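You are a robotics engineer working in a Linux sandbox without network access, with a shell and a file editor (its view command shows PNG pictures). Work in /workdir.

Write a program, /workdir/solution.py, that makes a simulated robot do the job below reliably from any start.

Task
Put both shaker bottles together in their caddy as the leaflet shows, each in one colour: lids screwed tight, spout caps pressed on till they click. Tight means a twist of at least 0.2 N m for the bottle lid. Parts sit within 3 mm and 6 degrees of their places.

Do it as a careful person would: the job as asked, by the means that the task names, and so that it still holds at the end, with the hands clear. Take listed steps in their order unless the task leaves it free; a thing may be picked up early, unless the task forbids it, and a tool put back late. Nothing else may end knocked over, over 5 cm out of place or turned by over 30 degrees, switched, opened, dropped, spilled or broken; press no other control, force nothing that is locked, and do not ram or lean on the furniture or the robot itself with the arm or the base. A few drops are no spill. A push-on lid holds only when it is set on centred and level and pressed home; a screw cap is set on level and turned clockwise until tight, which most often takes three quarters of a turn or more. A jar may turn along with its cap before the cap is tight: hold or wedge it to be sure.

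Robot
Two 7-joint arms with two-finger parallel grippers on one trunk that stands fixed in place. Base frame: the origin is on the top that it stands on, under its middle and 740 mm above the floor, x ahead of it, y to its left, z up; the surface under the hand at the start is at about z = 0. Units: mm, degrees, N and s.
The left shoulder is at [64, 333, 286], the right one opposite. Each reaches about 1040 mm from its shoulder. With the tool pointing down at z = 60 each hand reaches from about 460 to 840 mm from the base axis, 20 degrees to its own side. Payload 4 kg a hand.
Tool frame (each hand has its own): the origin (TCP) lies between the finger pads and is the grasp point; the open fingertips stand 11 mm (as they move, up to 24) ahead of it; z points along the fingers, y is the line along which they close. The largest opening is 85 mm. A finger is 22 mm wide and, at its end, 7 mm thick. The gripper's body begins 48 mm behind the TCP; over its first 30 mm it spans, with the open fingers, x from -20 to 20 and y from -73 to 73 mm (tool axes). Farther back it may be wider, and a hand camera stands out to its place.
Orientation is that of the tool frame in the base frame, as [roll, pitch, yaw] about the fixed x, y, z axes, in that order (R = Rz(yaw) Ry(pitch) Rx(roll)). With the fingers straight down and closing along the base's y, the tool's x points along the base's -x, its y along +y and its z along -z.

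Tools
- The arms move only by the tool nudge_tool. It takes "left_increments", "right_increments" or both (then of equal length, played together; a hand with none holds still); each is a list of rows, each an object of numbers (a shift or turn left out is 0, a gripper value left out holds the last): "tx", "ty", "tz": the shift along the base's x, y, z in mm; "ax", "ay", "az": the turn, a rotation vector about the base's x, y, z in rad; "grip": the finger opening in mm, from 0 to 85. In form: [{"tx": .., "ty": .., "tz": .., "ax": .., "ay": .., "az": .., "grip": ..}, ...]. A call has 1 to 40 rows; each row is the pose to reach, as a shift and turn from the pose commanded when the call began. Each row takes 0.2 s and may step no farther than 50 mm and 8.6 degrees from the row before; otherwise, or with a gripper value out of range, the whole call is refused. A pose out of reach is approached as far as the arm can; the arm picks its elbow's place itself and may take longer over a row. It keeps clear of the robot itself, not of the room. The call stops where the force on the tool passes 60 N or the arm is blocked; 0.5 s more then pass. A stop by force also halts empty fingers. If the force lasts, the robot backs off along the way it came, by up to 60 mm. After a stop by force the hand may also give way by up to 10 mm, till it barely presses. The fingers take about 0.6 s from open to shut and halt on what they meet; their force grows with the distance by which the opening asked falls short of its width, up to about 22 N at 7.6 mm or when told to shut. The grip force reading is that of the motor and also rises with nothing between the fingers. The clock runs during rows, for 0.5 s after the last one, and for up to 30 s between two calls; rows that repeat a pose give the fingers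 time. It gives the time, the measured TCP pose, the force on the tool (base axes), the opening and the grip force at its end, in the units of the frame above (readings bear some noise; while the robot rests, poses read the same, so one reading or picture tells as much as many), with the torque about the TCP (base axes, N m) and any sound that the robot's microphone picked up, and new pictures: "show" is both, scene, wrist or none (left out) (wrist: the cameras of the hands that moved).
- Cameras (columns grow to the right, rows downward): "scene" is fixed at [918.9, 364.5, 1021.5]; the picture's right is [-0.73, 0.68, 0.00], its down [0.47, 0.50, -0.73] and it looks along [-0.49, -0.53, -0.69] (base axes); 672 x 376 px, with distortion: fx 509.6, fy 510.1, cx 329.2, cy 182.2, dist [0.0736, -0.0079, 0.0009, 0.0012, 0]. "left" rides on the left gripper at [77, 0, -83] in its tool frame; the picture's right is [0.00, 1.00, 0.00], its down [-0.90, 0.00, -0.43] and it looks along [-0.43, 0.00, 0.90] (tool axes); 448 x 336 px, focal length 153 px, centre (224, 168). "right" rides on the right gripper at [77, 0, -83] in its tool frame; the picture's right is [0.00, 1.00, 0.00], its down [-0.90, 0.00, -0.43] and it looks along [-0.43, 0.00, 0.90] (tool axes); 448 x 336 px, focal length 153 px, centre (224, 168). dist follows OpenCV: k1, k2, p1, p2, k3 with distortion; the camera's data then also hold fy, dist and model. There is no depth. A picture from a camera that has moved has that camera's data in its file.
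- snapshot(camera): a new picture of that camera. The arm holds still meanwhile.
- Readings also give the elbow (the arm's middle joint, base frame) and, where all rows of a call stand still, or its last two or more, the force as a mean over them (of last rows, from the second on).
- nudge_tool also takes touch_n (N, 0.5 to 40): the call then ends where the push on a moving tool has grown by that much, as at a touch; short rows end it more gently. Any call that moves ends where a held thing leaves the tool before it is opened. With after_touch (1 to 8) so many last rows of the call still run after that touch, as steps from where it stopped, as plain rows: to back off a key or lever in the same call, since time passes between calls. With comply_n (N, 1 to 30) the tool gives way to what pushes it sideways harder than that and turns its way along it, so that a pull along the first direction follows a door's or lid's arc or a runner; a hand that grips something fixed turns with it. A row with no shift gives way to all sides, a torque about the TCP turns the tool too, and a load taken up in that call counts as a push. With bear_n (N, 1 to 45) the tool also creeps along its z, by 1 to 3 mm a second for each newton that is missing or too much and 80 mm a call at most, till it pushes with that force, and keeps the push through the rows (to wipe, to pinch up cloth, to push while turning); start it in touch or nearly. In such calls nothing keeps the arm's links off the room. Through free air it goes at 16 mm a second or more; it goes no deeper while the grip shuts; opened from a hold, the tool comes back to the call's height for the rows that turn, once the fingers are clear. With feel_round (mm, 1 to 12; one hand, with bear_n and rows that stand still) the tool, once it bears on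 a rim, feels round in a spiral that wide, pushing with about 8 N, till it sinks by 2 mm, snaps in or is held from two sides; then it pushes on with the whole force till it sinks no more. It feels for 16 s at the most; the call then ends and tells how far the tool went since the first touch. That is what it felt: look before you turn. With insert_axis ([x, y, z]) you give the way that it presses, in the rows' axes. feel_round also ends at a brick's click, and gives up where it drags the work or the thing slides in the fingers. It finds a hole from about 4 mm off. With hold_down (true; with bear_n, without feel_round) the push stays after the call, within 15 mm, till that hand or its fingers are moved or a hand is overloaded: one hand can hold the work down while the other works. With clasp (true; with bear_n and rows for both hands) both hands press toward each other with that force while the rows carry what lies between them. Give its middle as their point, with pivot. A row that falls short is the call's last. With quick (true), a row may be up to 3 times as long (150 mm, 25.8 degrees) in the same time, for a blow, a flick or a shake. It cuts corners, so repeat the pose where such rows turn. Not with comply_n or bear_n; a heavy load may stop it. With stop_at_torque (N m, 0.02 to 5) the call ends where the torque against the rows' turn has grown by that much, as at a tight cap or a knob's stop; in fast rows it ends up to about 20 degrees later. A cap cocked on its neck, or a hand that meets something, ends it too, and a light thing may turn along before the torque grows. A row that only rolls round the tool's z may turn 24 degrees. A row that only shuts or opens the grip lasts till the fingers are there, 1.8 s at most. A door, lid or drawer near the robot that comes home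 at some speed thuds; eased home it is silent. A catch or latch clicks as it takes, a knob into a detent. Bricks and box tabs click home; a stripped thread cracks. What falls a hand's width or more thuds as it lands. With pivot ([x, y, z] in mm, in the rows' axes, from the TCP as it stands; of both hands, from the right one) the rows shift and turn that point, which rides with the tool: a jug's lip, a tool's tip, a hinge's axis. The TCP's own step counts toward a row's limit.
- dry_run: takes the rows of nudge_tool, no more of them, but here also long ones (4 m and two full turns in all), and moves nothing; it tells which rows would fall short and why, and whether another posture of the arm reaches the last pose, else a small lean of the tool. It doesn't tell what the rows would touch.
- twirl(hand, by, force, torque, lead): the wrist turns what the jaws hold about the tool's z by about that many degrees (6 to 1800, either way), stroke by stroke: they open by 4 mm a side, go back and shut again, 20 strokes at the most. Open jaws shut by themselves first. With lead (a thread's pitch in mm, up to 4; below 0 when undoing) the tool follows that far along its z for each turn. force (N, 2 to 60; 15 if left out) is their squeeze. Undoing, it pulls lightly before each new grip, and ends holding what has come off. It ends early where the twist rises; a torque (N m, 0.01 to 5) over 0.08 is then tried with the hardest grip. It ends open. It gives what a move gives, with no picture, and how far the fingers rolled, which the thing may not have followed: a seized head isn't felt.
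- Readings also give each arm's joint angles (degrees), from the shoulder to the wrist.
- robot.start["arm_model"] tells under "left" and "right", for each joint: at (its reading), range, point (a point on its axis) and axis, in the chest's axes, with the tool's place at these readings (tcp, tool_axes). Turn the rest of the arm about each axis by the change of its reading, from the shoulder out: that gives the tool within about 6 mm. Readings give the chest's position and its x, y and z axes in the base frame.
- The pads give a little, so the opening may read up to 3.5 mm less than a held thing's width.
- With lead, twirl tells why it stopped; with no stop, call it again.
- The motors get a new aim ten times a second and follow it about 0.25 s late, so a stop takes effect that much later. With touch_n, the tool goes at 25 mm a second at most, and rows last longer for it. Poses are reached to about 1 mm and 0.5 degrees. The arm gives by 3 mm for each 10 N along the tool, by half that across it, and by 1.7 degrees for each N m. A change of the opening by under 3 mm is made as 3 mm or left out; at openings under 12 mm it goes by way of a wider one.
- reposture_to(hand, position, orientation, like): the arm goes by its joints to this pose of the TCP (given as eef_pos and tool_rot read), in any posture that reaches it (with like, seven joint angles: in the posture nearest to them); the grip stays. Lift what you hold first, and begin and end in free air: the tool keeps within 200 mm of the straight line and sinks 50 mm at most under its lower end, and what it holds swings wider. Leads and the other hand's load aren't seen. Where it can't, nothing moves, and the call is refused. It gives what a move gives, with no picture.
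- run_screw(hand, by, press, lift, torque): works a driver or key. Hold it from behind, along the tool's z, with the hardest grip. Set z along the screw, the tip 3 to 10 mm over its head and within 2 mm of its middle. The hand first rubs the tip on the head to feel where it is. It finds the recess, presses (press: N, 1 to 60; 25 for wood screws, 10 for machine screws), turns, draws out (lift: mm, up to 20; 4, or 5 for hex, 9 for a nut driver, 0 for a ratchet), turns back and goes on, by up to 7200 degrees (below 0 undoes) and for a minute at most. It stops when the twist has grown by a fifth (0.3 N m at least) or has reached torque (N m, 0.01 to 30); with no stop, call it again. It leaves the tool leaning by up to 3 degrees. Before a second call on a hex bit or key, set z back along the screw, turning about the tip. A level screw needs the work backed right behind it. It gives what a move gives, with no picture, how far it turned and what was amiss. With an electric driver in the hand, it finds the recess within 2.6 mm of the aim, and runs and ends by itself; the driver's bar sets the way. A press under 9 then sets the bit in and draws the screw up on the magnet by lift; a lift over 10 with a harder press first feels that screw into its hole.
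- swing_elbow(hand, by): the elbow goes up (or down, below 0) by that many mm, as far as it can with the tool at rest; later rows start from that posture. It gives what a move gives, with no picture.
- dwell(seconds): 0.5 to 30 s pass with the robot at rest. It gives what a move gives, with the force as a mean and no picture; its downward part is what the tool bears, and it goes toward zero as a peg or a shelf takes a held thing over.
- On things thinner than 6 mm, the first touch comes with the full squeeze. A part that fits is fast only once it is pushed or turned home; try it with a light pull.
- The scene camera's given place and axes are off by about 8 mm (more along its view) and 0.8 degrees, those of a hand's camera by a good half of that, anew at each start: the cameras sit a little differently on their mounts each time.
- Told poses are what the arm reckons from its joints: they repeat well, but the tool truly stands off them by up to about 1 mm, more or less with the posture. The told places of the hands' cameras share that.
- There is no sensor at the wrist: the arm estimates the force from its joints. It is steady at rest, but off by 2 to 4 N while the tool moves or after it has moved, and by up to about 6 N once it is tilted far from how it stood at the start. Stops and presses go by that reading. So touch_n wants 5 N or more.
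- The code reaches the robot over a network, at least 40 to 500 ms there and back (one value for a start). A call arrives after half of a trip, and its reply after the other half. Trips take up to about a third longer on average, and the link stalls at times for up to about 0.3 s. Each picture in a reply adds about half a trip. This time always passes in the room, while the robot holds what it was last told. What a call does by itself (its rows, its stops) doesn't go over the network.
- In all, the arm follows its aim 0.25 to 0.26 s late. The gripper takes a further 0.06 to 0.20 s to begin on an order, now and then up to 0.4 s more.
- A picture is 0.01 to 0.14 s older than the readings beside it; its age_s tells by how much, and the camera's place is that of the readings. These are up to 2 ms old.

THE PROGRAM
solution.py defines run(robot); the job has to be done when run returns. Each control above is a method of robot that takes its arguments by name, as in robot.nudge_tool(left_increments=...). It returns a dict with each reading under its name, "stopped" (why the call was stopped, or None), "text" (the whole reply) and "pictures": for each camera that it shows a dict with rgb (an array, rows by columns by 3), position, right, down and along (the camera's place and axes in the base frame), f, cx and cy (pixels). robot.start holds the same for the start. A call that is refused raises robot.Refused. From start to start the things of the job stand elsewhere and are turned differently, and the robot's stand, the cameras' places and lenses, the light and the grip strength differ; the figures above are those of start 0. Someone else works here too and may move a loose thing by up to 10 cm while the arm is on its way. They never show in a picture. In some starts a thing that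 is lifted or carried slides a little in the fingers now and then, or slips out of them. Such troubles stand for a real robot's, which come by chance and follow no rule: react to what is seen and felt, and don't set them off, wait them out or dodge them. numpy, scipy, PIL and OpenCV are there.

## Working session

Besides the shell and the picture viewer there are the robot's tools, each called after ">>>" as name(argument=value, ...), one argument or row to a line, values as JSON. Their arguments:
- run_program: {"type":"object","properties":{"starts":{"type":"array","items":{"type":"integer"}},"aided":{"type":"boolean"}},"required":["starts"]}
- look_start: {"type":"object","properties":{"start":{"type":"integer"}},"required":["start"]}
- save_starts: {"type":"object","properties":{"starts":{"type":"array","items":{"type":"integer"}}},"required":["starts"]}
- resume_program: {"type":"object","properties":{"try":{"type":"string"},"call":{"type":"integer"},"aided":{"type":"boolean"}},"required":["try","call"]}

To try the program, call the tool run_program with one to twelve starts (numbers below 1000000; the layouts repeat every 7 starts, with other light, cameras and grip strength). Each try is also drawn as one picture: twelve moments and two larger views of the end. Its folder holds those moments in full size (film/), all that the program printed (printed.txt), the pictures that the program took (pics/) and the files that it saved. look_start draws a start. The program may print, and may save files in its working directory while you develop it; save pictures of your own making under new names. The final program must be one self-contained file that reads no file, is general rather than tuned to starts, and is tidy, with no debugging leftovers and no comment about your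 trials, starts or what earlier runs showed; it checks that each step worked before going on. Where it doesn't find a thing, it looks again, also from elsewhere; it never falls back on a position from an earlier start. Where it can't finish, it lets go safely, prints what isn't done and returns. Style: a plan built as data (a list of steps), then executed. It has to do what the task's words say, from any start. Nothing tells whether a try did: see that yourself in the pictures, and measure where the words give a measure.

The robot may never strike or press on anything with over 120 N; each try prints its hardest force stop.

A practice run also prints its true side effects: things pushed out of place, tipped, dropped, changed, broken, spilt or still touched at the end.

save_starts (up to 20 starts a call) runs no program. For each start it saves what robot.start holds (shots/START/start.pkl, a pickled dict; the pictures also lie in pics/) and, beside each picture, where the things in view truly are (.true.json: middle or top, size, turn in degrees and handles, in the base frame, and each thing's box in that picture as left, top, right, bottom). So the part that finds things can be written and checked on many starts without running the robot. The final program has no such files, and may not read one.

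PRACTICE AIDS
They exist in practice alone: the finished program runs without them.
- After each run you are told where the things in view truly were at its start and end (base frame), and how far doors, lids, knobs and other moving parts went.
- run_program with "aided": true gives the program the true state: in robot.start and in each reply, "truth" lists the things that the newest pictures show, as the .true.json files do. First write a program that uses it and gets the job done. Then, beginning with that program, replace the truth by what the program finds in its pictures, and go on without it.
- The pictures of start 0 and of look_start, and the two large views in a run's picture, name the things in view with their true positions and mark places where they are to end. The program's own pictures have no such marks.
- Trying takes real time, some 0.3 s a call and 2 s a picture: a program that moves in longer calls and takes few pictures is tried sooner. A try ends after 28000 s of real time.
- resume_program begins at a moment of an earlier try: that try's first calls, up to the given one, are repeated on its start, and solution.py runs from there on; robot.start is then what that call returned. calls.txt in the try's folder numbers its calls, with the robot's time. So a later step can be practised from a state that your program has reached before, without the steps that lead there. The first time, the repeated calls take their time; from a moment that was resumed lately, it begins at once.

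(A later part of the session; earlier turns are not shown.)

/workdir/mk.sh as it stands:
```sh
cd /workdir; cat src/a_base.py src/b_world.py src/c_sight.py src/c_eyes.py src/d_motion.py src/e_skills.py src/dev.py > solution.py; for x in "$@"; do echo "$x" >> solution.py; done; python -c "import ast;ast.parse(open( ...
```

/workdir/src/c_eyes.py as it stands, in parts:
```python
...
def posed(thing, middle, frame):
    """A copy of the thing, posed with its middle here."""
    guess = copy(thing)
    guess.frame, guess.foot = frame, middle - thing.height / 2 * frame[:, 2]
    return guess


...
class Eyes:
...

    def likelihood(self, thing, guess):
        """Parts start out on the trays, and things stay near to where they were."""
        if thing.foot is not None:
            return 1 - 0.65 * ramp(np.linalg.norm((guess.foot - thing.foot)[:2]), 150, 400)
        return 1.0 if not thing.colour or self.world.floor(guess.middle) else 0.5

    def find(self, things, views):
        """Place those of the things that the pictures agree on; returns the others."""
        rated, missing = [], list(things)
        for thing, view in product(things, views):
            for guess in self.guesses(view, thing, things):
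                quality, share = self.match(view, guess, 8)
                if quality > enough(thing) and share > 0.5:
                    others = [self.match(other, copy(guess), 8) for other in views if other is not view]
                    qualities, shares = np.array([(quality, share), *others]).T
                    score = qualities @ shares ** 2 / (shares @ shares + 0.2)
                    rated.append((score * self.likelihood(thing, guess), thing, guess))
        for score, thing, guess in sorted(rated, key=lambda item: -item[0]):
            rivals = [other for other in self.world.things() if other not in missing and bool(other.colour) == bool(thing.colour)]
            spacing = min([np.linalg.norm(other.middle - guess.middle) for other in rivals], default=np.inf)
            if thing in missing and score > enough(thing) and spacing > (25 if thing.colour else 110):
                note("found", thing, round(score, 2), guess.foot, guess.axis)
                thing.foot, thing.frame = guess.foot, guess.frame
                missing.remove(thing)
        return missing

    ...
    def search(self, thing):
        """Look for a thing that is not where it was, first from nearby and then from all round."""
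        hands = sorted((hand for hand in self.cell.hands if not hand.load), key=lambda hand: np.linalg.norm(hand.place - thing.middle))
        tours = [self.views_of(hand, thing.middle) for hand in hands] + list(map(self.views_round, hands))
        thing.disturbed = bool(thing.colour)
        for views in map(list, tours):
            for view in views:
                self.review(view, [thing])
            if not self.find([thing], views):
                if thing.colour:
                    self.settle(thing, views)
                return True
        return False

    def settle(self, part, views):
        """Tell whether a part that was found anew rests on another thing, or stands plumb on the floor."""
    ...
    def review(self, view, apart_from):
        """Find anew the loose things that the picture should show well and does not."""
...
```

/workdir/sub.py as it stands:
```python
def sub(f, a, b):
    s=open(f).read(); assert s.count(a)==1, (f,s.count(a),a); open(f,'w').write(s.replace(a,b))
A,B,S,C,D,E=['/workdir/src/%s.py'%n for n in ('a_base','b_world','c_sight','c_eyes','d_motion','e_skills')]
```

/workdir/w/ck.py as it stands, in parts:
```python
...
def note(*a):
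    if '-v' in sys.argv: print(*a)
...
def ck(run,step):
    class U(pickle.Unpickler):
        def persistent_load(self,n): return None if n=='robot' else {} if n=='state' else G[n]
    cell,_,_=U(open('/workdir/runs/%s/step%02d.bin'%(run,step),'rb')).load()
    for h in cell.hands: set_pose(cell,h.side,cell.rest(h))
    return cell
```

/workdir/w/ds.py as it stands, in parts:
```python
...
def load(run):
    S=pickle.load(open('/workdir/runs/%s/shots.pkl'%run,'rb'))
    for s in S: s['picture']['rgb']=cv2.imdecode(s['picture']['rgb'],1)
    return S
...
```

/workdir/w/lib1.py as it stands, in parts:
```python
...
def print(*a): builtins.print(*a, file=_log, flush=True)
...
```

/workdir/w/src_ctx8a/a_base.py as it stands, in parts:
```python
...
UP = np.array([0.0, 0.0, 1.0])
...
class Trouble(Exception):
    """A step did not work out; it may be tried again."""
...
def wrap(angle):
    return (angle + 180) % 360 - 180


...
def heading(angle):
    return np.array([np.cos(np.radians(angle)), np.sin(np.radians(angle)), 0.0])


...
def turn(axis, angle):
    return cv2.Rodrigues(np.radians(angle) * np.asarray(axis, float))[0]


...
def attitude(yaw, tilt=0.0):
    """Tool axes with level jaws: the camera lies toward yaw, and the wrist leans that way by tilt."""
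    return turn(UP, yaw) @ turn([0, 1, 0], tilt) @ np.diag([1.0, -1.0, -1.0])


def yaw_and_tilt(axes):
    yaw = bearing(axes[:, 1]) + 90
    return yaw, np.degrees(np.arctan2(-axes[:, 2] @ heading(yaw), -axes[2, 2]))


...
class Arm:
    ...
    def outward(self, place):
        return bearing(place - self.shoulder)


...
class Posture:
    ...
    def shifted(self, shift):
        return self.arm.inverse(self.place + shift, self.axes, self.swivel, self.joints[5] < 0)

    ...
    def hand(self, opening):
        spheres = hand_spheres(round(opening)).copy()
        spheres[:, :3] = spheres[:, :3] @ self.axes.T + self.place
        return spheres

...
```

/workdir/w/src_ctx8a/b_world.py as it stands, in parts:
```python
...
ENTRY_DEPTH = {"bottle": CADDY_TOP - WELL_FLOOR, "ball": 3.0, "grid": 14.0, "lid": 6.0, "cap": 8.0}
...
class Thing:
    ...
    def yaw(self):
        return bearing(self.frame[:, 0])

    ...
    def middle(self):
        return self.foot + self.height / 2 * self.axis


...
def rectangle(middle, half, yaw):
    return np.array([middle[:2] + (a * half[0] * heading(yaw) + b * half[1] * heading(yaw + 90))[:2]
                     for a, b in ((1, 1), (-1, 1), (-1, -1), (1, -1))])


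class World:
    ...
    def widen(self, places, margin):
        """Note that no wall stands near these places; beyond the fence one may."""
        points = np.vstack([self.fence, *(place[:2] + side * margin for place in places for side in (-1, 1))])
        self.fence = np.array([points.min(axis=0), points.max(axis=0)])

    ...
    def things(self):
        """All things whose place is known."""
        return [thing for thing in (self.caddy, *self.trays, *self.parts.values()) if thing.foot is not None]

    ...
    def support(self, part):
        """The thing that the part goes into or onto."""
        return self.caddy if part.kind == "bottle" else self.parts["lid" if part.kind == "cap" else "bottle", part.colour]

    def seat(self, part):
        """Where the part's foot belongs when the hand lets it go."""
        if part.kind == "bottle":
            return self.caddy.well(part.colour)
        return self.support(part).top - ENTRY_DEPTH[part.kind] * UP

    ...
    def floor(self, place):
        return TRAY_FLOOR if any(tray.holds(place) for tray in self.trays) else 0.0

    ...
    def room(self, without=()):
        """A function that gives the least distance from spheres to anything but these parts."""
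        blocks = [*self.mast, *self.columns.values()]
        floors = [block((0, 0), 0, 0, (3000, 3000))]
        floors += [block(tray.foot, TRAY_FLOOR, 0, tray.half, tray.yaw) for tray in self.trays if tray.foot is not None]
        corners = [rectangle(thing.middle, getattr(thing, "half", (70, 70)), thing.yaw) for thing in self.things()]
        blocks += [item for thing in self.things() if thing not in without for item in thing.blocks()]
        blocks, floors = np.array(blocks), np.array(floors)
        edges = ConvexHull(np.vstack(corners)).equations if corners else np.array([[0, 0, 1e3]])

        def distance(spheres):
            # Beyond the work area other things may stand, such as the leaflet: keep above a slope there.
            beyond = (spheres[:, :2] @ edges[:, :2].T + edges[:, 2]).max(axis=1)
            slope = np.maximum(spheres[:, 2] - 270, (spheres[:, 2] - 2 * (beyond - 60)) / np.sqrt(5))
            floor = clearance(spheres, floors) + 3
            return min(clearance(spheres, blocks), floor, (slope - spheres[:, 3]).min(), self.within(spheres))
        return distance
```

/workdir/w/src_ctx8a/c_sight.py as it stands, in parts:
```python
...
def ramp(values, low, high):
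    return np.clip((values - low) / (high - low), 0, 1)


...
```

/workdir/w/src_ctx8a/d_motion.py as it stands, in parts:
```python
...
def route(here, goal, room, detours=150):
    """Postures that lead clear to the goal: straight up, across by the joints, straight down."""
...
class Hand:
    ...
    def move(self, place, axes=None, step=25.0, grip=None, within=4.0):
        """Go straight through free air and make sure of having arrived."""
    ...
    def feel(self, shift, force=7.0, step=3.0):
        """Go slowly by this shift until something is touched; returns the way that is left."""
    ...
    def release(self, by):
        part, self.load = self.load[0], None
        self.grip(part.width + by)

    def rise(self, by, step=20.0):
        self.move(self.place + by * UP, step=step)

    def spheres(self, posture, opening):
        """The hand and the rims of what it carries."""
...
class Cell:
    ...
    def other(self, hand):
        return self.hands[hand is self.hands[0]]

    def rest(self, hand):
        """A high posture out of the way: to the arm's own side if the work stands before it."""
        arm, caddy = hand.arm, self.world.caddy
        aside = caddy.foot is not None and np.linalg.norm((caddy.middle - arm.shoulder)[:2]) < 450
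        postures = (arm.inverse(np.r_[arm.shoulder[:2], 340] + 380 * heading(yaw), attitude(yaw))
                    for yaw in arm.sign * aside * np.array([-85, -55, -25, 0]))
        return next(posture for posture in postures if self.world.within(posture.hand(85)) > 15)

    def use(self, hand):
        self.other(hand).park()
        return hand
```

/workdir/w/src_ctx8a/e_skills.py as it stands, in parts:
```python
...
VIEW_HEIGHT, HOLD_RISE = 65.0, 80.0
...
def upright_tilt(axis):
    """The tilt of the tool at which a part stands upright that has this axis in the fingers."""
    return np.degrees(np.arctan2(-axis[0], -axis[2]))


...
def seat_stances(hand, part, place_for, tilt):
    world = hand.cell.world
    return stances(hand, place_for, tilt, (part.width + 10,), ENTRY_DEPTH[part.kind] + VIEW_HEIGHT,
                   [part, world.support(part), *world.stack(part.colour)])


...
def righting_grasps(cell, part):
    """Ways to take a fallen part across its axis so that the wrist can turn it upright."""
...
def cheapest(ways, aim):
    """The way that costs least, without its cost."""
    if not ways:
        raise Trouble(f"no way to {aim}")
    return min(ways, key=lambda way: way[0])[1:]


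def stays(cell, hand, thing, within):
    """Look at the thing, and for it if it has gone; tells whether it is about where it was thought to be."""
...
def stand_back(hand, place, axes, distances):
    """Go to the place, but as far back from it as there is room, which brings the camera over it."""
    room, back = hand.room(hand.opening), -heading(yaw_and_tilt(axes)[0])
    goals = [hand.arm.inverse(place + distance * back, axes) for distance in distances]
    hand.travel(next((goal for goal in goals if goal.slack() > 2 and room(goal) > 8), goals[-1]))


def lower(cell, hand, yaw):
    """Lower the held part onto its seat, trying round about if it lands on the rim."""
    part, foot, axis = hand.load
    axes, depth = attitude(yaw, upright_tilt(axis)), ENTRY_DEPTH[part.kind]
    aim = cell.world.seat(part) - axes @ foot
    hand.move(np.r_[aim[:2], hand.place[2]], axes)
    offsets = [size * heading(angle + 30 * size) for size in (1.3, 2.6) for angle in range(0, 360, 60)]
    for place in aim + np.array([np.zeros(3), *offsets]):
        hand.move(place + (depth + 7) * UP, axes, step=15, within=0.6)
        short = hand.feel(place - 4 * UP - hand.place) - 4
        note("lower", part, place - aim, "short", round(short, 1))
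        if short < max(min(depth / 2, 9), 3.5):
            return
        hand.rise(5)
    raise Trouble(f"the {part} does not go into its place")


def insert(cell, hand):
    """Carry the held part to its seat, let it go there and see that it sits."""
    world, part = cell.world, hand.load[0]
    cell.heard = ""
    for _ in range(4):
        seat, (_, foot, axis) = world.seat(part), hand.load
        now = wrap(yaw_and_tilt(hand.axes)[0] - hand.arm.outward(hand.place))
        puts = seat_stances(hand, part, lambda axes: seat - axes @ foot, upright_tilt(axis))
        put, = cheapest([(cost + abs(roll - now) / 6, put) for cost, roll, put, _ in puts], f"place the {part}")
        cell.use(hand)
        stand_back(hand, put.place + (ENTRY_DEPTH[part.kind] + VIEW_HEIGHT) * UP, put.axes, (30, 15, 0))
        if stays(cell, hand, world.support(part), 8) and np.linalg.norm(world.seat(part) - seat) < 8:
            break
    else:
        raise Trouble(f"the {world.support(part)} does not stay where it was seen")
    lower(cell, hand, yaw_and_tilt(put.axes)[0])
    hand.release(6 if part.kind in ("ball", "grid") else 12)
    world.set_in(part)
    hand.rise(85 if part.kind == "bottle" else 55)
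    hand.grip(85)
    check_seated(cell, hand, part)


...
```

View /workdir/w/a.png

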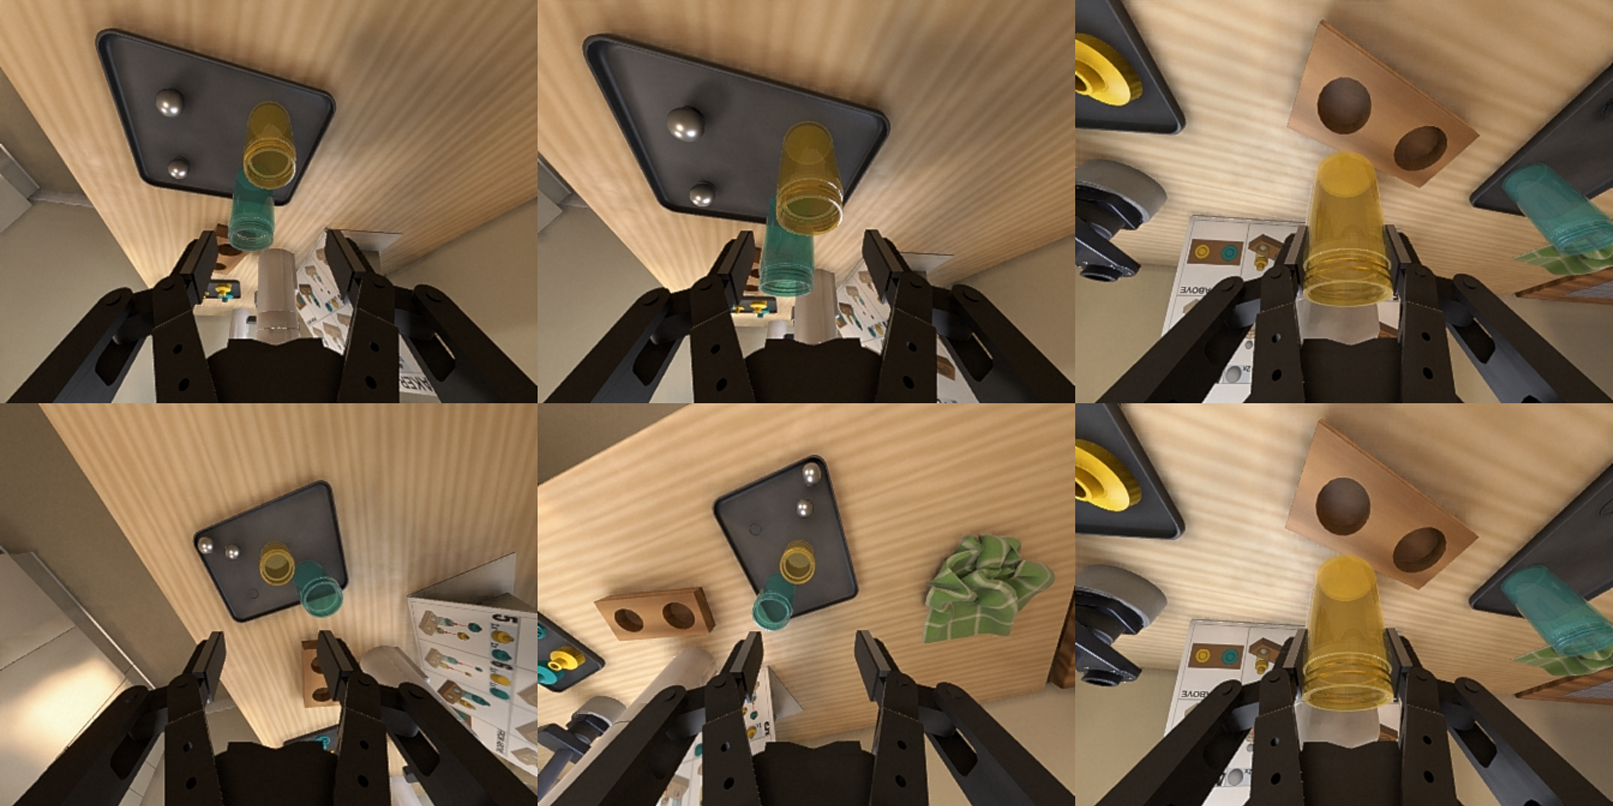

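```bash
cd /workdir; python - <<'E'
import glob,re
import numpy as np
n=0
for f in sorted(glob.glob('runs/02[4-9]_*/log.txt')+glob.glob('runs/030_*/log.txt')):
    L=open(f).read().split('\n')
    for i,l in enumerate(L):
        if ' load ' in l:
            n+=1
            try: fits=eval(l[l.index('['):])
            except Exception as e: continue
            best=max([(fits[0][0]+.15,)+fits[0][1:],*fits[1:]],key=lambda x:x[0])
            held=[m for m in L[i:i+6] if 'HELD' in m]
            if np.linalg.norm(best[1])>2.5 or abs(best[2])>3: print(f[5:16],l[:l.index('[')],[(float(a),b,float(c)) for a,b,c in fits],held[0][held[0].index('HELD'):] if held else '')
        if ' lower ' in l and '[0. 0. 0.]' in l and not -1.5<float(l.split()[-1])<2: print('   ',f[5:16],l)
print(n)
E
```

```text
    024_start0/  247.6 #122 lower ball for the yellow bottle [0. 0. 0.] short -2.7
    024_start0/  293.3 #150 lower ball for the teal bottle [0. 0. 0.] short -4.1
    024_start29  233.4 #124 lower ball for the yellow bottle [0. 0. 0.] short -3.1
    024_start29  268.5 #147 lower ball for the teal bottle [0. 0. 0.] short -3.5
    024_start30  265.0 #138 lower ball for the yellow bottle [0. 0. 0.] short -2.7
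    024_start30  308.4 #165 lower ball for the teal bottle [0. 0. 0.] short -4.3
    024_start31  225.8 #123 lower ball for the yellow bottle [0. 0. 0.] short -2.7
    024_start31  261.6 #148 lower ball for the teal bottle [0. 0. 0.] short -4.2
    024_start32  252.8 #128 lower ball for the yellow bottle [0. 0. 0.] short -3.6
    024_start33  219.5 #124 lower ball for the yellow bottle [0. 0. 0.] short -3.3
    024_start33  253.9 #148 lower ball for the teal bottle [0. 0. 0.] short -3.8
    024_start34  242.2 #132 lower ball for the yellow bottle [0. 0. 0.] short -3.7
    024_start34  281.9 #158 lower ball for the teal bottle [0. 0. 0.] short -3.8
024_start7/  166.3 #70 load yellow bottle  [(0.26, [-1.8, -0.2, 0.8], -0.1), (0.36, [-4.8, -0.2, 2.4], -4.5), (0.68, [0.6, 0.3, 11.4], -3.6)] HELD yellow bottle err [-2.5 -1.7 -2.4] tilt 6/3.5
    024_start7/  264.9 #123 lower ball for the yellow bottle [0. 0. 0.] short -3.0
024_start7/  303.8 #144 load ball for the teal bottle  [(0.69, [-2.6, -0.0, -0.3], 0.0), (0.85, [-0.6, -0.0, -3.4], 0.0), (0.43, [1.4, 0.3, 9.1], 0.0)] HELD ball for the teal bottle err [-1.2  0.4 -0.8] tilt /0.1
    024_start7/  311.3 #148 lower ball for the teal bottle [0. 0. 0.] short -4.2
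    024_start7/  357.9 #175 lower yellow grid [0. 0. 0.] short 3.1
024_start7/  709.4 #359 load teal lid  [(0.35, [2.0, -0.2, 0.1], -0.1), (0.83, [-0.2, -0.4, 5.5], -0.3), (0.83, [-0.3, -0.4, 5.9], -0.4)] HELD teal lid err [-1.2  0.8 -0.7] tilt 1/0.4
    025_start31 1277.4 #640 lower yellow cap [0. 0. 0.] short 7.5
    025_start31 1766.6 #900 lower yellow cap [0. 0. 0.] short 8.1
    025_start31 2276.8 #1162 lower yellow cap [0. 0. 0.] short 7.6
    025_start32 2671.9 #1145 lower yellow grid [0. 0. 0.] short 12.0
    025_start32 2887.1 #1258 lower yellow lid [0. 0. 0.] short 2.7
    025_start32 4675.8 #2059 lower yellow cap [0. 0. 0.] short 6.5
    028_start39  873.7 #479 lower teal lid [0. 0. 0.] short 5.4
    028_start39 1092.0 #621 lower teal cap [0. 0. 0.] short 7.3
    028_start41  847.7 #453 lower teal lid [0. 0. 0.] short -3.1
    029_start45  248.9 #132 lower ball for the yellow bottle [0. 0. 0.] short -2.6
    029_start45  284.6 #156 lower ball for the teal bottle [0. 0. 0.] short -4.2
029_start45  396.0 #227 load yellow lid  [(0.54, [-0.0, -0.5, 0.3], -0.0), (0.7, [-1.0, -0.4, 3.2], 0.4), (0.7, [-1.1, -0.4, 3.3], 0.3)] HELD yellow lid err [-1.8  0.  -2.1] tilt 1/0.3
029_start45  654.0 #384 load teal lid  [(0.66, [-2.1, -0.2, -1.8], -0.0), (0.91, [-1.3, -0.3, -3.5], -0.8), (0.61, [-1.3, -0.2, -4.4], -0.7)] HELD teal lid err [-0.3  0.3 -1.2] tilt 0/0.6
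029_start46  182.8 #69 load yellow bottle  [(0.48, [0.4, -0.2, 2.0], 0.0), (0.7, [-0.3, -0.2, 3.7], -0.8), (0.68, [-0.5, -0.2, 3.8], -1.1)] HELD yellow bottle err [-3.2 -0.5 -0.8] tilt 3/0.8
    029_start46  298.7 #129 lower ball for the yellow bottle [0. 0. 0.] short -3.6
    029_start46  453.3 #207 lower ball for the teal bottle [0. 0. 0.] short -3.9
    029_start47  244.1 #126 lower ball for the yellow bottle [0. 0. 0.] short -3.8
    029_start47  281.8 #151 lower ball for the teal bottle [0. 0. 0.] short -4.6
    029_start48  156.4 #74 lower yellow bottle [0. 0. 0.] short 17.9
    029_start48  244.7 #135 lower ball for the yellow bottle [0. 0. 0.] short -3.2
    029_start48  281.9 #159 lower ball for the teal bottle [0. 0. 0.] short -3.9
    029_start49  242.9 #127 lower ball for the yellow bottle [0. 0. 0.] short -2.7
    029_start49  280.4 #151 lower ball for the teal bottle [0. 0. 0.] short -4.0
    029_start49  322.5 #182 lower yellow grid [0. 0. 0.] short 12.7
029_start49  361.1 #209 load teal grid  [(0.45, [-0.2, 0.2, 0.2], 0.0), (0.64, [-2.3, 0.6, 4.8], -1.9), (0.64, [-2.5, 0.7, 5.2], -2.1)] HELD teal grid err [-0.   0.7 -5.9] tilt 0/2.3
    029_start49  366.5 #212 lower teal grid [0. 0. 0.] short -4.0
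029_start49  947.9 #577 load yellow cap  [(0.61, [-0.3, 0.6, 0.2], 0.0), (0.79, [-1.5, 0.4, 2.5], 0.1), (0.78, [-1.7, 0.5, 2.6], 0.0)] HELD yellow cap err [-0.4 -0.1 -3.1] tilt 0/0.2
    029_start49  956.0 #583 lower yellow cap [0. 0. 0.] short -2.6
    029_start50  181.4 #78 lower yellow bottle [0. 0. 0.] short 18.3
    029_start50  297.0 #151 lower ball for the yellow bottle [0. 0. 0.] short -3.6
    029_start50  343.1 #180 lower ball for the teal bottle [0. 0. 0.] short -4.2
    029_start50  386.6 #206 lower yellow grid [0. 0. 0.] short 13.9
029_start50 1149.6 #648 load teal cap  [(0.66, [1.0, -0.2, 0.3], 0.0), (0.94, [-0.6, -0.1, 3.4], 0.1), (0.94, [-0.7, -0.1, 3.5], 0.0)] HELD teal cap err [-0.9 -0.  -1. ] tilt 0/0.3
    029_start51  267.6 #134 lower ball for the yellow bottle [0. 0. 0.] short -2.5
    029_start51  313.5 #162 lower ball for the teal bottle [0. 0. 0.] short -5.2
029_start52  202.9 #95 load teal bottle  [(0.57, [-2.7, -0.0, -0.2], -0.1), (0.58, [-5.3, 0.2, -0.7], -3.9), (0.31, [1.1, -0.1, 7.6], 1.0)] HELD teal bottle err [-5.3  2.6 -2.8] tilt 0/0.3
    029_start52  209.5 #99 lower teal bottle [0. 0. 0.] short 20.7
    029_start52  297.8 #160 lower ball for the yellow bottle [0. 0. 0.] short -3.5
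    029_start52  333.4 #183 lower ball for the teal bottle [0. 0. 0.] short -4.1
029_start52  454.9 #257 load yellow lid  [(0.54, [0.1, 0.2, 0.4], -0.0), (0.7, [-0.7, 0.2, 2.8], 0.4), (0.69, [-0.8, 0.2, 2.8], 0.3)] HELD yellow lid err [-1.7 -0.5 -2.1] tilt 0/0.3
    029_start52  466.9 #265 lower yellow lid [0. 0. 0.] short -1.8
    029_start53  245.7 #126 lower ball for the yellow bottle [0. 0. 0.] short -3.7
    029_start53  282.0 #151 lower ball for the teal bottle [0. 0. 0.] short -3.9
    029_start54  164.8 #78 lower yellow bottle [0. 0. 0.] short 18.1
    029_start54  261.4 #147 lower ball for the yellow bottle [0. 0. 0.] short -2.5
    029_start54  296.7 #171 lower ball for the teal bottle [0. 0. 0.] short -3.5
    029_start55  256.3 #126 lower ball for the yellow bottle [0. 0. 0.] short -3.1
    029_start55  299.5 #152 lower ball for the teal bottle [0. 0. 0.] short -3.7
    029_start56  230.7 #123 lower ball for the yellow bottle [0. 0. 0.] short -3.2
    029_start56  269.0 #149 lower ball for the teal bottle [0. 0. 0.] short -4.7
    030_start46  246.6 #99 lower teal bottle [0. 0. 0.] short 19.0
    030_start46  296.8 #126 lower ball for the yellow bottle [0. 0. 0.] short -2.9
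    030_start46  346.9 #153 lower ball for the teal bottle [0. 0. 0.] short -4.7
030_start46  815.6 #380 load teal lid  [(0.08, [-2.3, 0.2, 0.3], 0.0), (0.68, [3.2, 0.2, 6.1], -0.7), (0.74, [3.3, 0.2, 6.5], -0.5)] HELD teal lid err [-3.5  1.4 -2.3] tilt 6/0.7
    030_start49  245.9 #127 lower ball for the yellow bottle [0. 0. 0.] short -3.2
    030_start49  282.9 #151 lower ball for the teal bottle [0. 0. 0.] short -4.4
030_start49  351.1 #199 load teal grid  [(0.42, [0.0, -0.0, 0.4], -0.0), (0.6, [-2.3, 0.5, 5.4], -1.3), (0.6, [-2.6, 0.5, 5.9], -1.6)] HELD teal grid err [-0.4  0.6 -6.6] tilt 0/1.6
    030_start49  357.7 #203 lower teal grid [0. 0. 0.] short -4.0
    030_start53  248.0 #124 lower ball for the yellow bottle [0. 0. 0.] short -3.6
    030_start53  284.0 #149 lower ball for the teal bottle [0. 0. 0.] short -4.5
    030_start55  254.7 #122 lower ball for the yellow bottle [0. 0. 0.] short -3.2
    030_start55  297.5 #148 lower ball for the teal bottle [0. 0. 0.] short -4.4
    030_start57  290.4 #148 lower ball for the yellow bottle [0. 0. 0.] short -2.9
    030_start57  327.7 #172 lower ball for the teal bottle [0. 0. 0.] short -4.4
    030_start59  261.2 #125 lower ball for the yellow bottle [0. 0. 0.] short -3.3
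    030_start59  298.2 #149 lower ball for the teal bottle [0. 0. 0.] short -3.6
    030_start60  282.0 #133 lower ball for the yellow bottle [0. 0. 0.] short -2.8
    030_start60  322.2 #157 lower ball for the teal bottle [0. 0. 0.] short -4.4
    030_start60  366.5 #182 lower yellow grid [0. 0. 0.] short 12.9
    030_start61  254.9 #122 lower ball for the yellow bottle [0. 0. 0.] short -3.0
    030_start61  293.6 #146 lower ball for the teal bottle [0. 0. 0.] short -3.5
    030_start62  159.0 #75 lower yellow bottle [0. 0. 0.] short 14.1
    030_start62  317.5 #186 lower teal bottle [0. 0. 0.] short 18.1
    030_start62  364.0 #219 lower ball for the yellow bottle [0. 0. 0.] short -4.6
    030_start62  400.2 #246 lower ball for the teal bottle [0. 0. 0.] short -3.7
030_start63  233.6 #107 load teal bottle  [(0.3, [-2.6, 0.3, 1.1], -0.1), (0.68, [0.3, 0.0, 7.1], -0.4), (0.73, [0.3, 0.2, 7.6], -0.3)] HELD teal bottle err [-1.  -0.1 -0.4] tilt 3/0.6
    030_start63  284.5 #138 lower ball for the yellow bottle [0. 0. 0.] short -3.3
    030_start63  329.4 #164 lower ball for the teal bottle [0. 0. 0.] short -4.3
333
```

```bash
cd /workdir; sed -n '/STEP 6 /,/STEP 7 /p' runs/030_start49/log.txt | cut -c1-220 | tail -22; echo; grep -h "stroke\|height\|TRUE" runs/030_start49/log.txt | cut -c1-150 | head -70; grep -i "grid" runs/030_start49/printed.txt
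```

```text
 340.7 #193    . nud l 2 [240.9, -55.1, 60.8] [255.  -8.] F [-1.0, 1.8, 1.4] w 33.2 q [ 58  34  -3 116  -9  26  52]   
 342.7 #194    . nud l 7 [239.8, -55.7, 41.4] [255.  -8.] F [-0.4, 0.5, 1.3] w 33.2 q [ 58  36  -4 116  -9  22  52] {'touch_n': 6}  
 344.2 #195    . nud l 2 [239.8, -55.7, 41.6] [255.  -8.] F [-0.6, 0.8, 1.9] w 10.8 q [ 58  36  -4 116  -9  22  52]   
 345.4 #196    . nud l 3 [239.8, -55.8, 67.2] [255.  -8.] F [-0.9, 1.8, -0.1] w 10.8 q [ 58  33  -4 115  -8  27  52]   
 350.1 #197    . nud l 20 [220.1, -328.1, 253.0] [255.  -8.] F [-0.7, 1.1, 0.2] w 10.8 q [75 51  2 38 -5 84 31]   
 351.1 #198    . nud l 2 [220.2, -329.0, 228.8] [255.  -8.] F [-0.8, -0.5, 0.9] w 10.8 q [75 51  1 42 -5 80 31]   
 351.1 #199 load teal grid [(np.float64(0.42), [0.0, -0.0, 0.4], np.float64(-0.0)), (np.float64(0.6), [-2.3, 0.5, 5.4], np.float64(-1.3)), (np.float64(0.6), [-2.6, 0.5, 5.9], np.float64(-1.6))]
 351.1 #199 look teal bottle 0.75 0.89 [-0.4  0.3  0. ]
 351.1 #199 LOOK True teal bottle err [-0.5 -0.8  0. ] tilt 0/0.0 | HELD teal grid err [-0.4  0.6 -6.6] tilt 0/1.6
 352.5 #200    . nud l 3 [212.2, -357.2, 229.4] [255. -10.] F [-1.0, 1.9, 1.1] w 10.8 q [76 55  1 34 -6 83 30]   
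 354.1 #201    . nud l 5 [213.3, -357.4, 175.6] [255.  -9.] F [-0.1, 0.7, 1.4] w 10.8 q [76 56  2 42 -7 74 31]   
 355.3 #202    . nud l 2 [212.0, -357.7, 177.3] [255. -10.] F [-0.2, 1.9, 0.9] w 10.8 q [76 56  2 42 -7 74 31]   
 357.7 #203    . nud l 9 [212.3, -357.6, 151.8] [255.  -9.] F [0.6, 1.5, 1.0] w 10.8 q [76 56  2 45 -7 71 32] {'touch_n': 7.0}  
 357.7 #203 lower teal grid [0. 0. 0.] short -4.0
 359.1 #204    . nud l 2 [212.4, -357.6, 151.9] [255.  -9.] F [0.7, 1.5, 1.0] w 16.7 q [76 56  2 45 -7 71 32]   
 360.5 #205    . nud l 4 [212.4, -357.9, 206.7] [255.  -9.] F [-1.1, 0.7, 0.7] w 16.7 q [76 55  2 37 -6 79 31]   
 362.1 #206    . nud l 2 [212.4, -357.9, 206.8] [255. -10.] F [-1.3, 0.4, 0.6] w 85.3 q [76 55  2 37 -6 79 31]   
 363.8 #207    . nud l 5 [227.3, -299.4, 207.0] [255. -10.] F [-0.3, -0.5, -0.1] w 85.3 q [73 46  0 57 -6 70 34]   
 364.8 #208    . nud l 2 [228.2, -300.6, 207.2] [255. -10.] F [-1.0, 1.9, 0.7] w 85.3 q [73 46  1 57 -6 69 34]   
 364.8 #209 look teal grid 0.71 1.0 [ 1.8 -0.4  0. ]
 364.8 #209 LOOK True teal grid err [-0.5  0.2 -0.5] tilt 0/0.0 
 364.8 #209 STEP 7 screw yellow lid

 443.5 #249 height 0.44 0.64 [201.53, -260.85, 97.91]
 443.5 #249 TRUE lid 98.5 yaw 90.0 tilt 13
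 448.5 #252 stroke 40 [-0.4 -0.4  0.3] [-0.5  0.2 -0.1] [-3.5 -2.3 -1.4]
 453.0 #255 height 0.54 0.68 [199.7, -260.34, 98.51]
 453.0 #255 TRUE lid 100.5 yaw 52.0 tilt 0
 458.9 #259 stroke 40 [-0.5 -0.3  0.2] [-0.3  0.2 -0.3] [-2.5  1.6 -0.2]
 462.4 #262 height 0.64 0.65 [199.53, -260.69, 97.83]
 462.4 #262 TRUE lid 99.5 yaw 13.0 tilt 0
 467.8 #265 stroke 40 [-0.3 -0.4  0.1] [-0.6  0.3 -0.3] [-1.6 -0.5 -1.6]
 471.2 #268 height 0.55 0.65 [199.44, -261.11, 97.27]
 471.2 #268 TRUE lid 99.5 yaw -27.0 tilt 0
 476.0 #271 stroke 40 [-0.2  0.1  0.3] [-0.1  0.3 -0.2] [-0.2  0.9 -0.9]
 479.6 #274 height 0.61 0.64 [199.54, -261.03, 96.96]
 479.6 #274 TRUE lid 98.5 yaw -66.0 tilt 0
 484.5 #277 stroke 40 [-0.3 -0.2  0.2] [-0.3  0.4 -0.3] [-0.3 -0.5 -0.1]
 487.9 #280 height 0.66 0.64 [199.4, -261.12, 96.49]
 487.9 #280 TRUE lid 98.5 yaw -106.0 tilt 0
 493.4 #283 stroke 40 [-0.2 -0.1  0.2] [-0.5  0.2 -0.2] [-0.1  0.5 -1.5]
 496.8 #286 height 0.56 0.64 [199.4, -261.31, 95.87]
 496.8 #286 TRUE lid 97.5 yaw -146.0 tilt 0
 501.6 #289 stroke 40 [-0.4 -0.1  0.2] [-0.5  0.2 -0.4] [-1.5  0.4  4.1]
 505.5 #292 height 0.64 0.64 [199.6, -260.83, 95.6]
 505.5 #292 TRUE lid 97.5 yaw 175.0 tilt 0
 511.0 #295 stroke 40 [-0.2 -0.1  0.3] [-0.4  0.2 -0.4] [-2.2 -0.8 -0.4]
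 514.5 #298 height 0.62 0.65 [199.4, -260.92, 95.1]
 514.5 #298 TRUE lid 97.5 yaw 135.0 tilt 0
 519.8 #301 stroke 40 [-0.2  0.   0.4] [-0.6  0.3 -0.2] [ 0.6 -0.5  1.1]
 523.2 #304 height 0.59 0.65 [199.36, -261.3, 94.51]
 523.2 #304 TRUE lid 96.5 yaw 95.0 tilt 0
 528.5 #307 stroke 40 [-0.4 -0.   0.4] [-0.3  0.3 -0.6] [-1.   0.2  4.9]
 532.5 #310 height 0.64 0.65 [199.56, -260.93, 94.22]
 532.5 #310 TRUE lid 96.5 yaw 56.0 tilt 0
 537.9 #313 stroke 40 [-0.2 -0.2  0.2] [-0.4  0.1 -0.3] [-0.2 -1.4  0.1]
 541.3 #316 height 0.63 0.63 [199.42, -260.8, 93.71]
 541.3 #316 TRUE lid 95.5 yaw 16.0 tilt 0
 546.2 #319 stroke 40 [-0.3 -0.4  0.1] [-0.3  0.2 -0.4] [-0.6 -0.1  3.8]
 549.8 #322 height 0.62 0.63 [199.29, -261.18, 93.11]
 549.8 #322 TRUE lid 95.5 yaw -24.0 tilt 0
 555.1 #325 stroke 40 [-0.4 -0.3  0.2] [-0.2  0.3 -0.1] [-2.  -0.2  0.2]
 558.6 #328 height 0.81 0.64 [199.46, -261.02, 94.46]
 558.6 #328 TRUE lid 94.5 yaw -64.0 tilt 0
 563.4 #331 stroke 40 [-0.2 -0.2  0.2] [-0.4  0.2 -0.3] [-0.7 -1.9  3.5]
 567.3 #334 height 0.82 0.64 [199.47, -260.5, 94.15]
 567.3 #334 TRUE lid 94.5 yaw -103.0 tilt 0
 574.0 #338 stroke 40 [-0.5  0.1  0.5] [-0.7  0.1 -0.2] [ 2.3 -0.9  3.4]
 578.5 #341 height 0.59 0.64 [199.38, -261.12, 91.82]
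 578.5 #341 TRUE lid 94.5 yaw -128.0 tilt 0
 584.6 #344 stroke 40 [ 0.  -0.   0.2] [-0.6 -0.  -0.3] [ 1.9 -5.5  2.2]
 588.9 #347 height 0.74 0.64 [199.01, -259.42, 94.06]
 588.9 #347 TRUE lid 94.5 yaw -129.0 tilt 1
 596.0 #351 stroke 40 [-0.1 -0.1  0.4] [-0.2  0.2 -0.4] [0.1 0.9 2. ]
 599.6 #354 height 0.59 0.65 [199.31, -261.1, 91.94]
 599.6 #354 TRUE lid 94.5 yaw -129.0 tilt 0
 605.6 #357 stroke 40 [-0.1 -0.2  0. ] [-0.3  0.2 -0.1] [-1.9 -0.5 -0.3]
 609.0 #360 height 0.59 0.63 [199.37, -261.78, 91.63]
 609.0 #360 TRUE lid 94.5 yaw -129.0 tilt 0
 615.3 #364 stroke 40 [-0.2 -0.4  0.1] [-0.6  0.2 -0.1] [-2.9 -1.   0.5]
 618.7 #367 height 0.57 0.64 [199.35, -261.67, 91.66]
 618.7 #367 TRUE lid 94.5 yaw -129.0 tilt 0
 624.6 #370 stroke 40 [-0.2 -0.2  0.1] [-0.4  0.1 -0.1] [ 1.8 -6.   1.8]
 628.9 #373 height 0.61 0.62 [199.16, -259.99, 92.25]
 628.9 #373 TRUE lid 94.5 yaw -129.0 tilt 1
 635.1 #376 stroke 39 [-0.4  0.3  0.6] [-0.4 -0.2 -0.7] [ 5.3 -9.6  5.6]
 640.0 #379 height 0.67 0.59 [199.22, -259.1, 92.28]
 640.0 #379 TRUE lid 94.5 yaw -130.0 tilt 2
 741.7 #432 height 0.82 0.78 [212.58, -358.26, 118.86]
 741.7 #432 TRUE lid 120.5 yaw -2.0 tilt 0
 746.5 #435 stroke 40 [-0.3 -0.2 -0.1] [-0.2 -0.1  0.6] [-0.5  3.  -0.6]
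 750.1 #438 height 0.83 0.79 [212.26, -358.96, 118.62]
 750.1 #438 TRUE lid 119.5 yaw -42.0 tilt 0
```

```bash
cd /workdir; python - <<'E'
from sub import *
s=open(E).read()
a=s.index('def lower(cell, hand, yaw):'); b=s.index('    hand.release(6 if part.kind in')
new='''def hover(cell, hand):
    """Bring the held part over its seat and measure both there; returns the tool's yaw."""
    world, part = cell.world, hand.load[0]
    for _ in range(4):
        seat, (_, foot, axis) = world.seat(part), hand.load
        now = wrap(yaw_and_tilt(hand.axes)[0] - hand.arm.outward(hand.place))
        puts = seat_stances(hand, part, lambda axes: seat - axes @ foot, upright_tilt(axis))
        put, = cheapest([(cost + abs(roll - now) / 6, put) for cost, roll, put, _ in puts], f"place the {part}")
        cell.use(hand)
        stand_back(hand, put.place + (ENTRY_DEPTH[part.kind] + VIEW_HEIGHT) * UP, put.axes, (30, 15, 0))
        if stays(cell, hand, world.support(part), 8) and np.linalg.norm(world.seat(part) - seat) < 8:
            return yaw_and_tilt(put.axes)[0]
    raise Trouble(f"the {world.support(part)} does not stay where it was seen")


def lower(cell, hand, yaw, spread):
    """Lower the held part onto its seat, trying this far round about if it lands on the rim; tells whether it went in."""
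    part, foot, axis = hand.load
    axes, depth, beyond = attitude(yaw, upright_tilt(axis)), ENTRY_DEPTH[part.kind], 4 if part.kind == "ball" else 9
    aim, level = cell.world.seat(part) - axes @ foot, hand.place[2]
    offsets = [spread * heading(angle + 30 * spread) for angle in range(0, 360, 60) if spread]
    hand.move(np.r_[aim[:2], level], axes)
    for place in aim + np.array([np.zeros(3), *offsets]):
        hand.move(place + (depth + 7) * UP, axes, step=15, within=0.6)
        short = hand.feel(place - beyond * UP - hand.place) - beyond
        note("lower", part, place - aim, "short", round(short, 1))
        if short < max(min(depth / 2, 9), 3.5):
            return True
        hand.rise(5)
    hand.rise(level - hand.place[2])
    return False


def insert(cell, hand):
    """Carry the held part to its seat, let it go there and see that it sits."""
    world, part = cell.world, hand.load[0]
    cell.heard = ""
    if not any(lower(cell, hand, hover(cell, hand), spread) for spread in (0, 1.3, 2.6)):
        raise Trouble(f"the {part} does not go into its place")
'''
open(E,'w').write(s[:a]+new+s[b:])

sub(C,'''    def likelihood(self, thing, guess):
        """Parts start out on the trays, and things stay near to where they were."""
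        if thing.foot is not None:
            return 1 - 0.65 * ramp(''','''    def likelihood(self, thing, guess, doubt):
        """Parts start out on the trays, and things mostly stay near to where they were."""
        if thing.foot is not None:
            return 1 - doubt * ramp(''')
sub(C,'def find(self, things, views):','def find(self, things, views, doubt=0.65):')
sub(C,'self.likelihood(thing, guess), thing','self.likelihood(thing, guess, doubt), thing')
sub(C,'''        for views in map(list, tours):
            for view in views:
                self.review(view, [thing])
            if not self.find([thing], views):
                if thing.colour:
                    self.settle(thing, views)
                return True
        return False
''','''        taken = []
        for views in map(list, tours):
            taken.append(views)
            for view in views:
                self.review(view, [thing])
            if self.recover(thing, views, 0.65):
                return True
        # Only now is it likely to have rolled far away.
        return not thing.plain and any(self.recover(thing, views, 0.35) for views in taken)

    def recover(self, thing, views, doubt):
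        """Place a lost thing if these pictures show it."""
        if self.find([thing], views, doubt):
            return False
        if thing.colour:
            self.settle(thing, views)
            self.world.widen([thing.middle], 55)
        return True
''')
sub(B,'''        corners = [rectangle(thing.middle, getattr(thing, "half", (70, 70)), thing.yaw) for thing in self.things()]
''','''        corners = [rectangle(thing.middle, getattr(thing, "half", (70, 70)), thing.yaw) for thing in self.things()
                   if not thing.colour or self.floor(thing.middle)]
        strays = [thing.middle[:2] for thing in self.things() if thing.colour and not (thing.fitted or self.floor(thing.middle))]
''')
sub(B,'''            slope = np.maximum(''','''            for stray in strays:
                beyond = np.minimum(beyond, np.linalg.norm(spheres[:, :2] - stray, axis=1) - 90)
            slope = np.maximum(''')
E
cd w; cat ck.py | head -40; cat u10.py
```

```text
"""load a checkpoint offline: cell=ck(run, step)"""
import sys, pickle, io, time
import numpy as np
src=''.join(open('/workdir/src/%s.py'%n).read() for n in ('a_base','b_world','c_sight','c_eyes','d_motion','e_skills'))
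exec(compile(src,'sol','exec'))
np.set_printoptions(precision=1, suppress=True, linewidth=190)
def note(*a):
    if '-v' in sys.argv: print(*a)
G=globals()
def set_pose(cell,side,posture,opening=85):
    cell.state[side+'_eef_pos']=posture.place.tolist(); cell.state[side+'_tool_rot']=Rotation.from_matrix(posture.axes).as_euler('xyz',degrees=True).tolist()
    cell.state[side+'_joint angles']=posture.joints.tolist(); cell.state[side+'_gripper_width']=opening
def ck(run,step):
    class U(pickle.Unpickler):
        def persistent_load(self,n): return None if n=='robot' else {} if n=='state' else G[n]
    cell,_,_=U(open('/workdir/runs/%s/step%02d.bin'%(run,step),'rb')).load()
    for h in cell.hands: set_pose(cell,h.side,cell.rest(h))
    return cell
from pe import *
import collections, re
def tilt(p): return np.degrees(np.arccos(np.clip(p.axis[2],-1,1)))
for run in sys.argv[1:]:
    S=load(run); byc={s['call']:i for i,s in enumerate(S)}
    seen=collections.Counter()
    for l in open('../runs/%s/log.txt'%run):
        m=re.search(r'#(\d+) SEARCH True (\w+) (bottle|cap|lid|grid) err .* tilt (\d+)/([\d.]+)',l)
        if not m: continue
        call,col,kind,tt,was=int(m[1]),m[2],m[3],int(m[4]),float(m[5])
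        seen[kind,col,tt]+=1
        if seen[kind,col,tt]>2: continue
        i=byc[call]; e=eyes_at(S[i-1]); views=[view_of(s,e.errors) for s in S[i-1:i+1]]
        p=e.world.parts[kind,col]; p.disturbed=True; p.fitted=False
        if e.find([p],views): print(run,call,'missing'); continue
        ts=[t for s in S[i-1:i+1] for t in s['truth'] if KIND.get(t['name'])==kind and 'size' in t]
        t=min(ts,key=lambda t:np.linalg.norm(t['centre']-p.middle))
        out='%s %4d %-14s true %3d | err %s tilt %5.1f'%(run[-2:],call,p,tt,(p.middle-t['centre']).round(1),tilt(p))
        e.settle(p,views)
        print(out.ljust(75),'-> err %s tilt %5.1f %s'%((p.middle-t['centre']).round(1),tilt(p),p.disturbed),flush=True)
```

```bash
cd /workdir; python - <<'E'
from sub import *
sub(B,'''        corners = [rectangle(thing.middle, getattr(thing, "half", (70, 70)), thing.yaw) for thing in self.things()
                   if not thing.colour or self.floor(thing.middle)]
        strays = [thing.middle[:2] for thing in self.things() if thing.colour and not (thing.fitted or self.floor(thing.middle))]
''','''        strays = [thing for thing in self.things() if thing.colour and not (thing.fitted or self.floor(thing.middle))]
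        corners = [rectangle(thing.middle, getattr(thing, "half", (70, 70)), thing.yaw) for thing in self.things() if thing not in strays]
''')
sub(B,'spheres[:, :2] - stray, axis=1) - 90','spheres[:, :2] - stray.middle[:2], axis=1) - 90')
E
cd w; cat > x5.py <<'E'
from ck import *
cell=ck('030_start58',1); w=cell.world; print(w.fence)
p=w.parts['bottle','yellow']
for mid,yaw in (((632,374),-37),((632,374),143),((500,100),30),((560,-100),90),((450,0),0),((400,50),-40),((330,20),-40),((330,-200),10),((300,-560),90)):
    q=posed(p,np.r_[mid,25.5],turn(UP,yaw)@turn([0,1,0],90)); p.foot,p.frame,p.disturbed=q.foot,q.frame,True
    w.widen([p.middle],55); t=time.time()
    ways=list(righting_grasps(cell,p))
    if ways:
        c,h,po,o=min(ways,key=lambda x:x[0]); r=route(cell.rest(h),po.shifted(110*UP),h.room(o,cell.rest(cell.other(h))))
        print(mid,yaw,len(ways),round(c),h.side,np.round(yaw_and_tilt(po.axes)),round(upright_tilt(p.axis@po.axes)),r is not None,w.fence[1],round(time.time()-t,1))
    else: print(mid,yaw,'none')
E
python x5.py
```

```text
[[ -220.  -1011.5]
 [  661.2   470.1]]
(632, 374) -37 none
(632, 374) 143 none
(500, 100) 30 152 67 left [30. 17.] -73 True [687.  470.1] 0.5
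(560, -100) 90 179 54 right [90. 35.] -55 True [687.  470.1] 0.7
(450, 0) 0 212 59 right [ 0. 26.] -64 True [687.  470.1] 0.7
(400, 50) -40 141 49 left [-40.  35.] -55 True [687.  470.1] 0.5
(330, 20) -40 136 49 left [-40.  35.] -55 True [687.  470.1] 0.5
(330, -200) 10 126 50 right [10. 35.] -55 True [687.  470.1] 0.5
(300, -560) 90 79 56 left [90. 44.] -46 True [687.  470.1] 0.4
```

```bash
cd /workdir; python - <<'E'
from sub import *
sub(C,'''            self.world.widen([thing.middle], 55)
''','')
E
sh mk.sh
```

```text
(no output)
```

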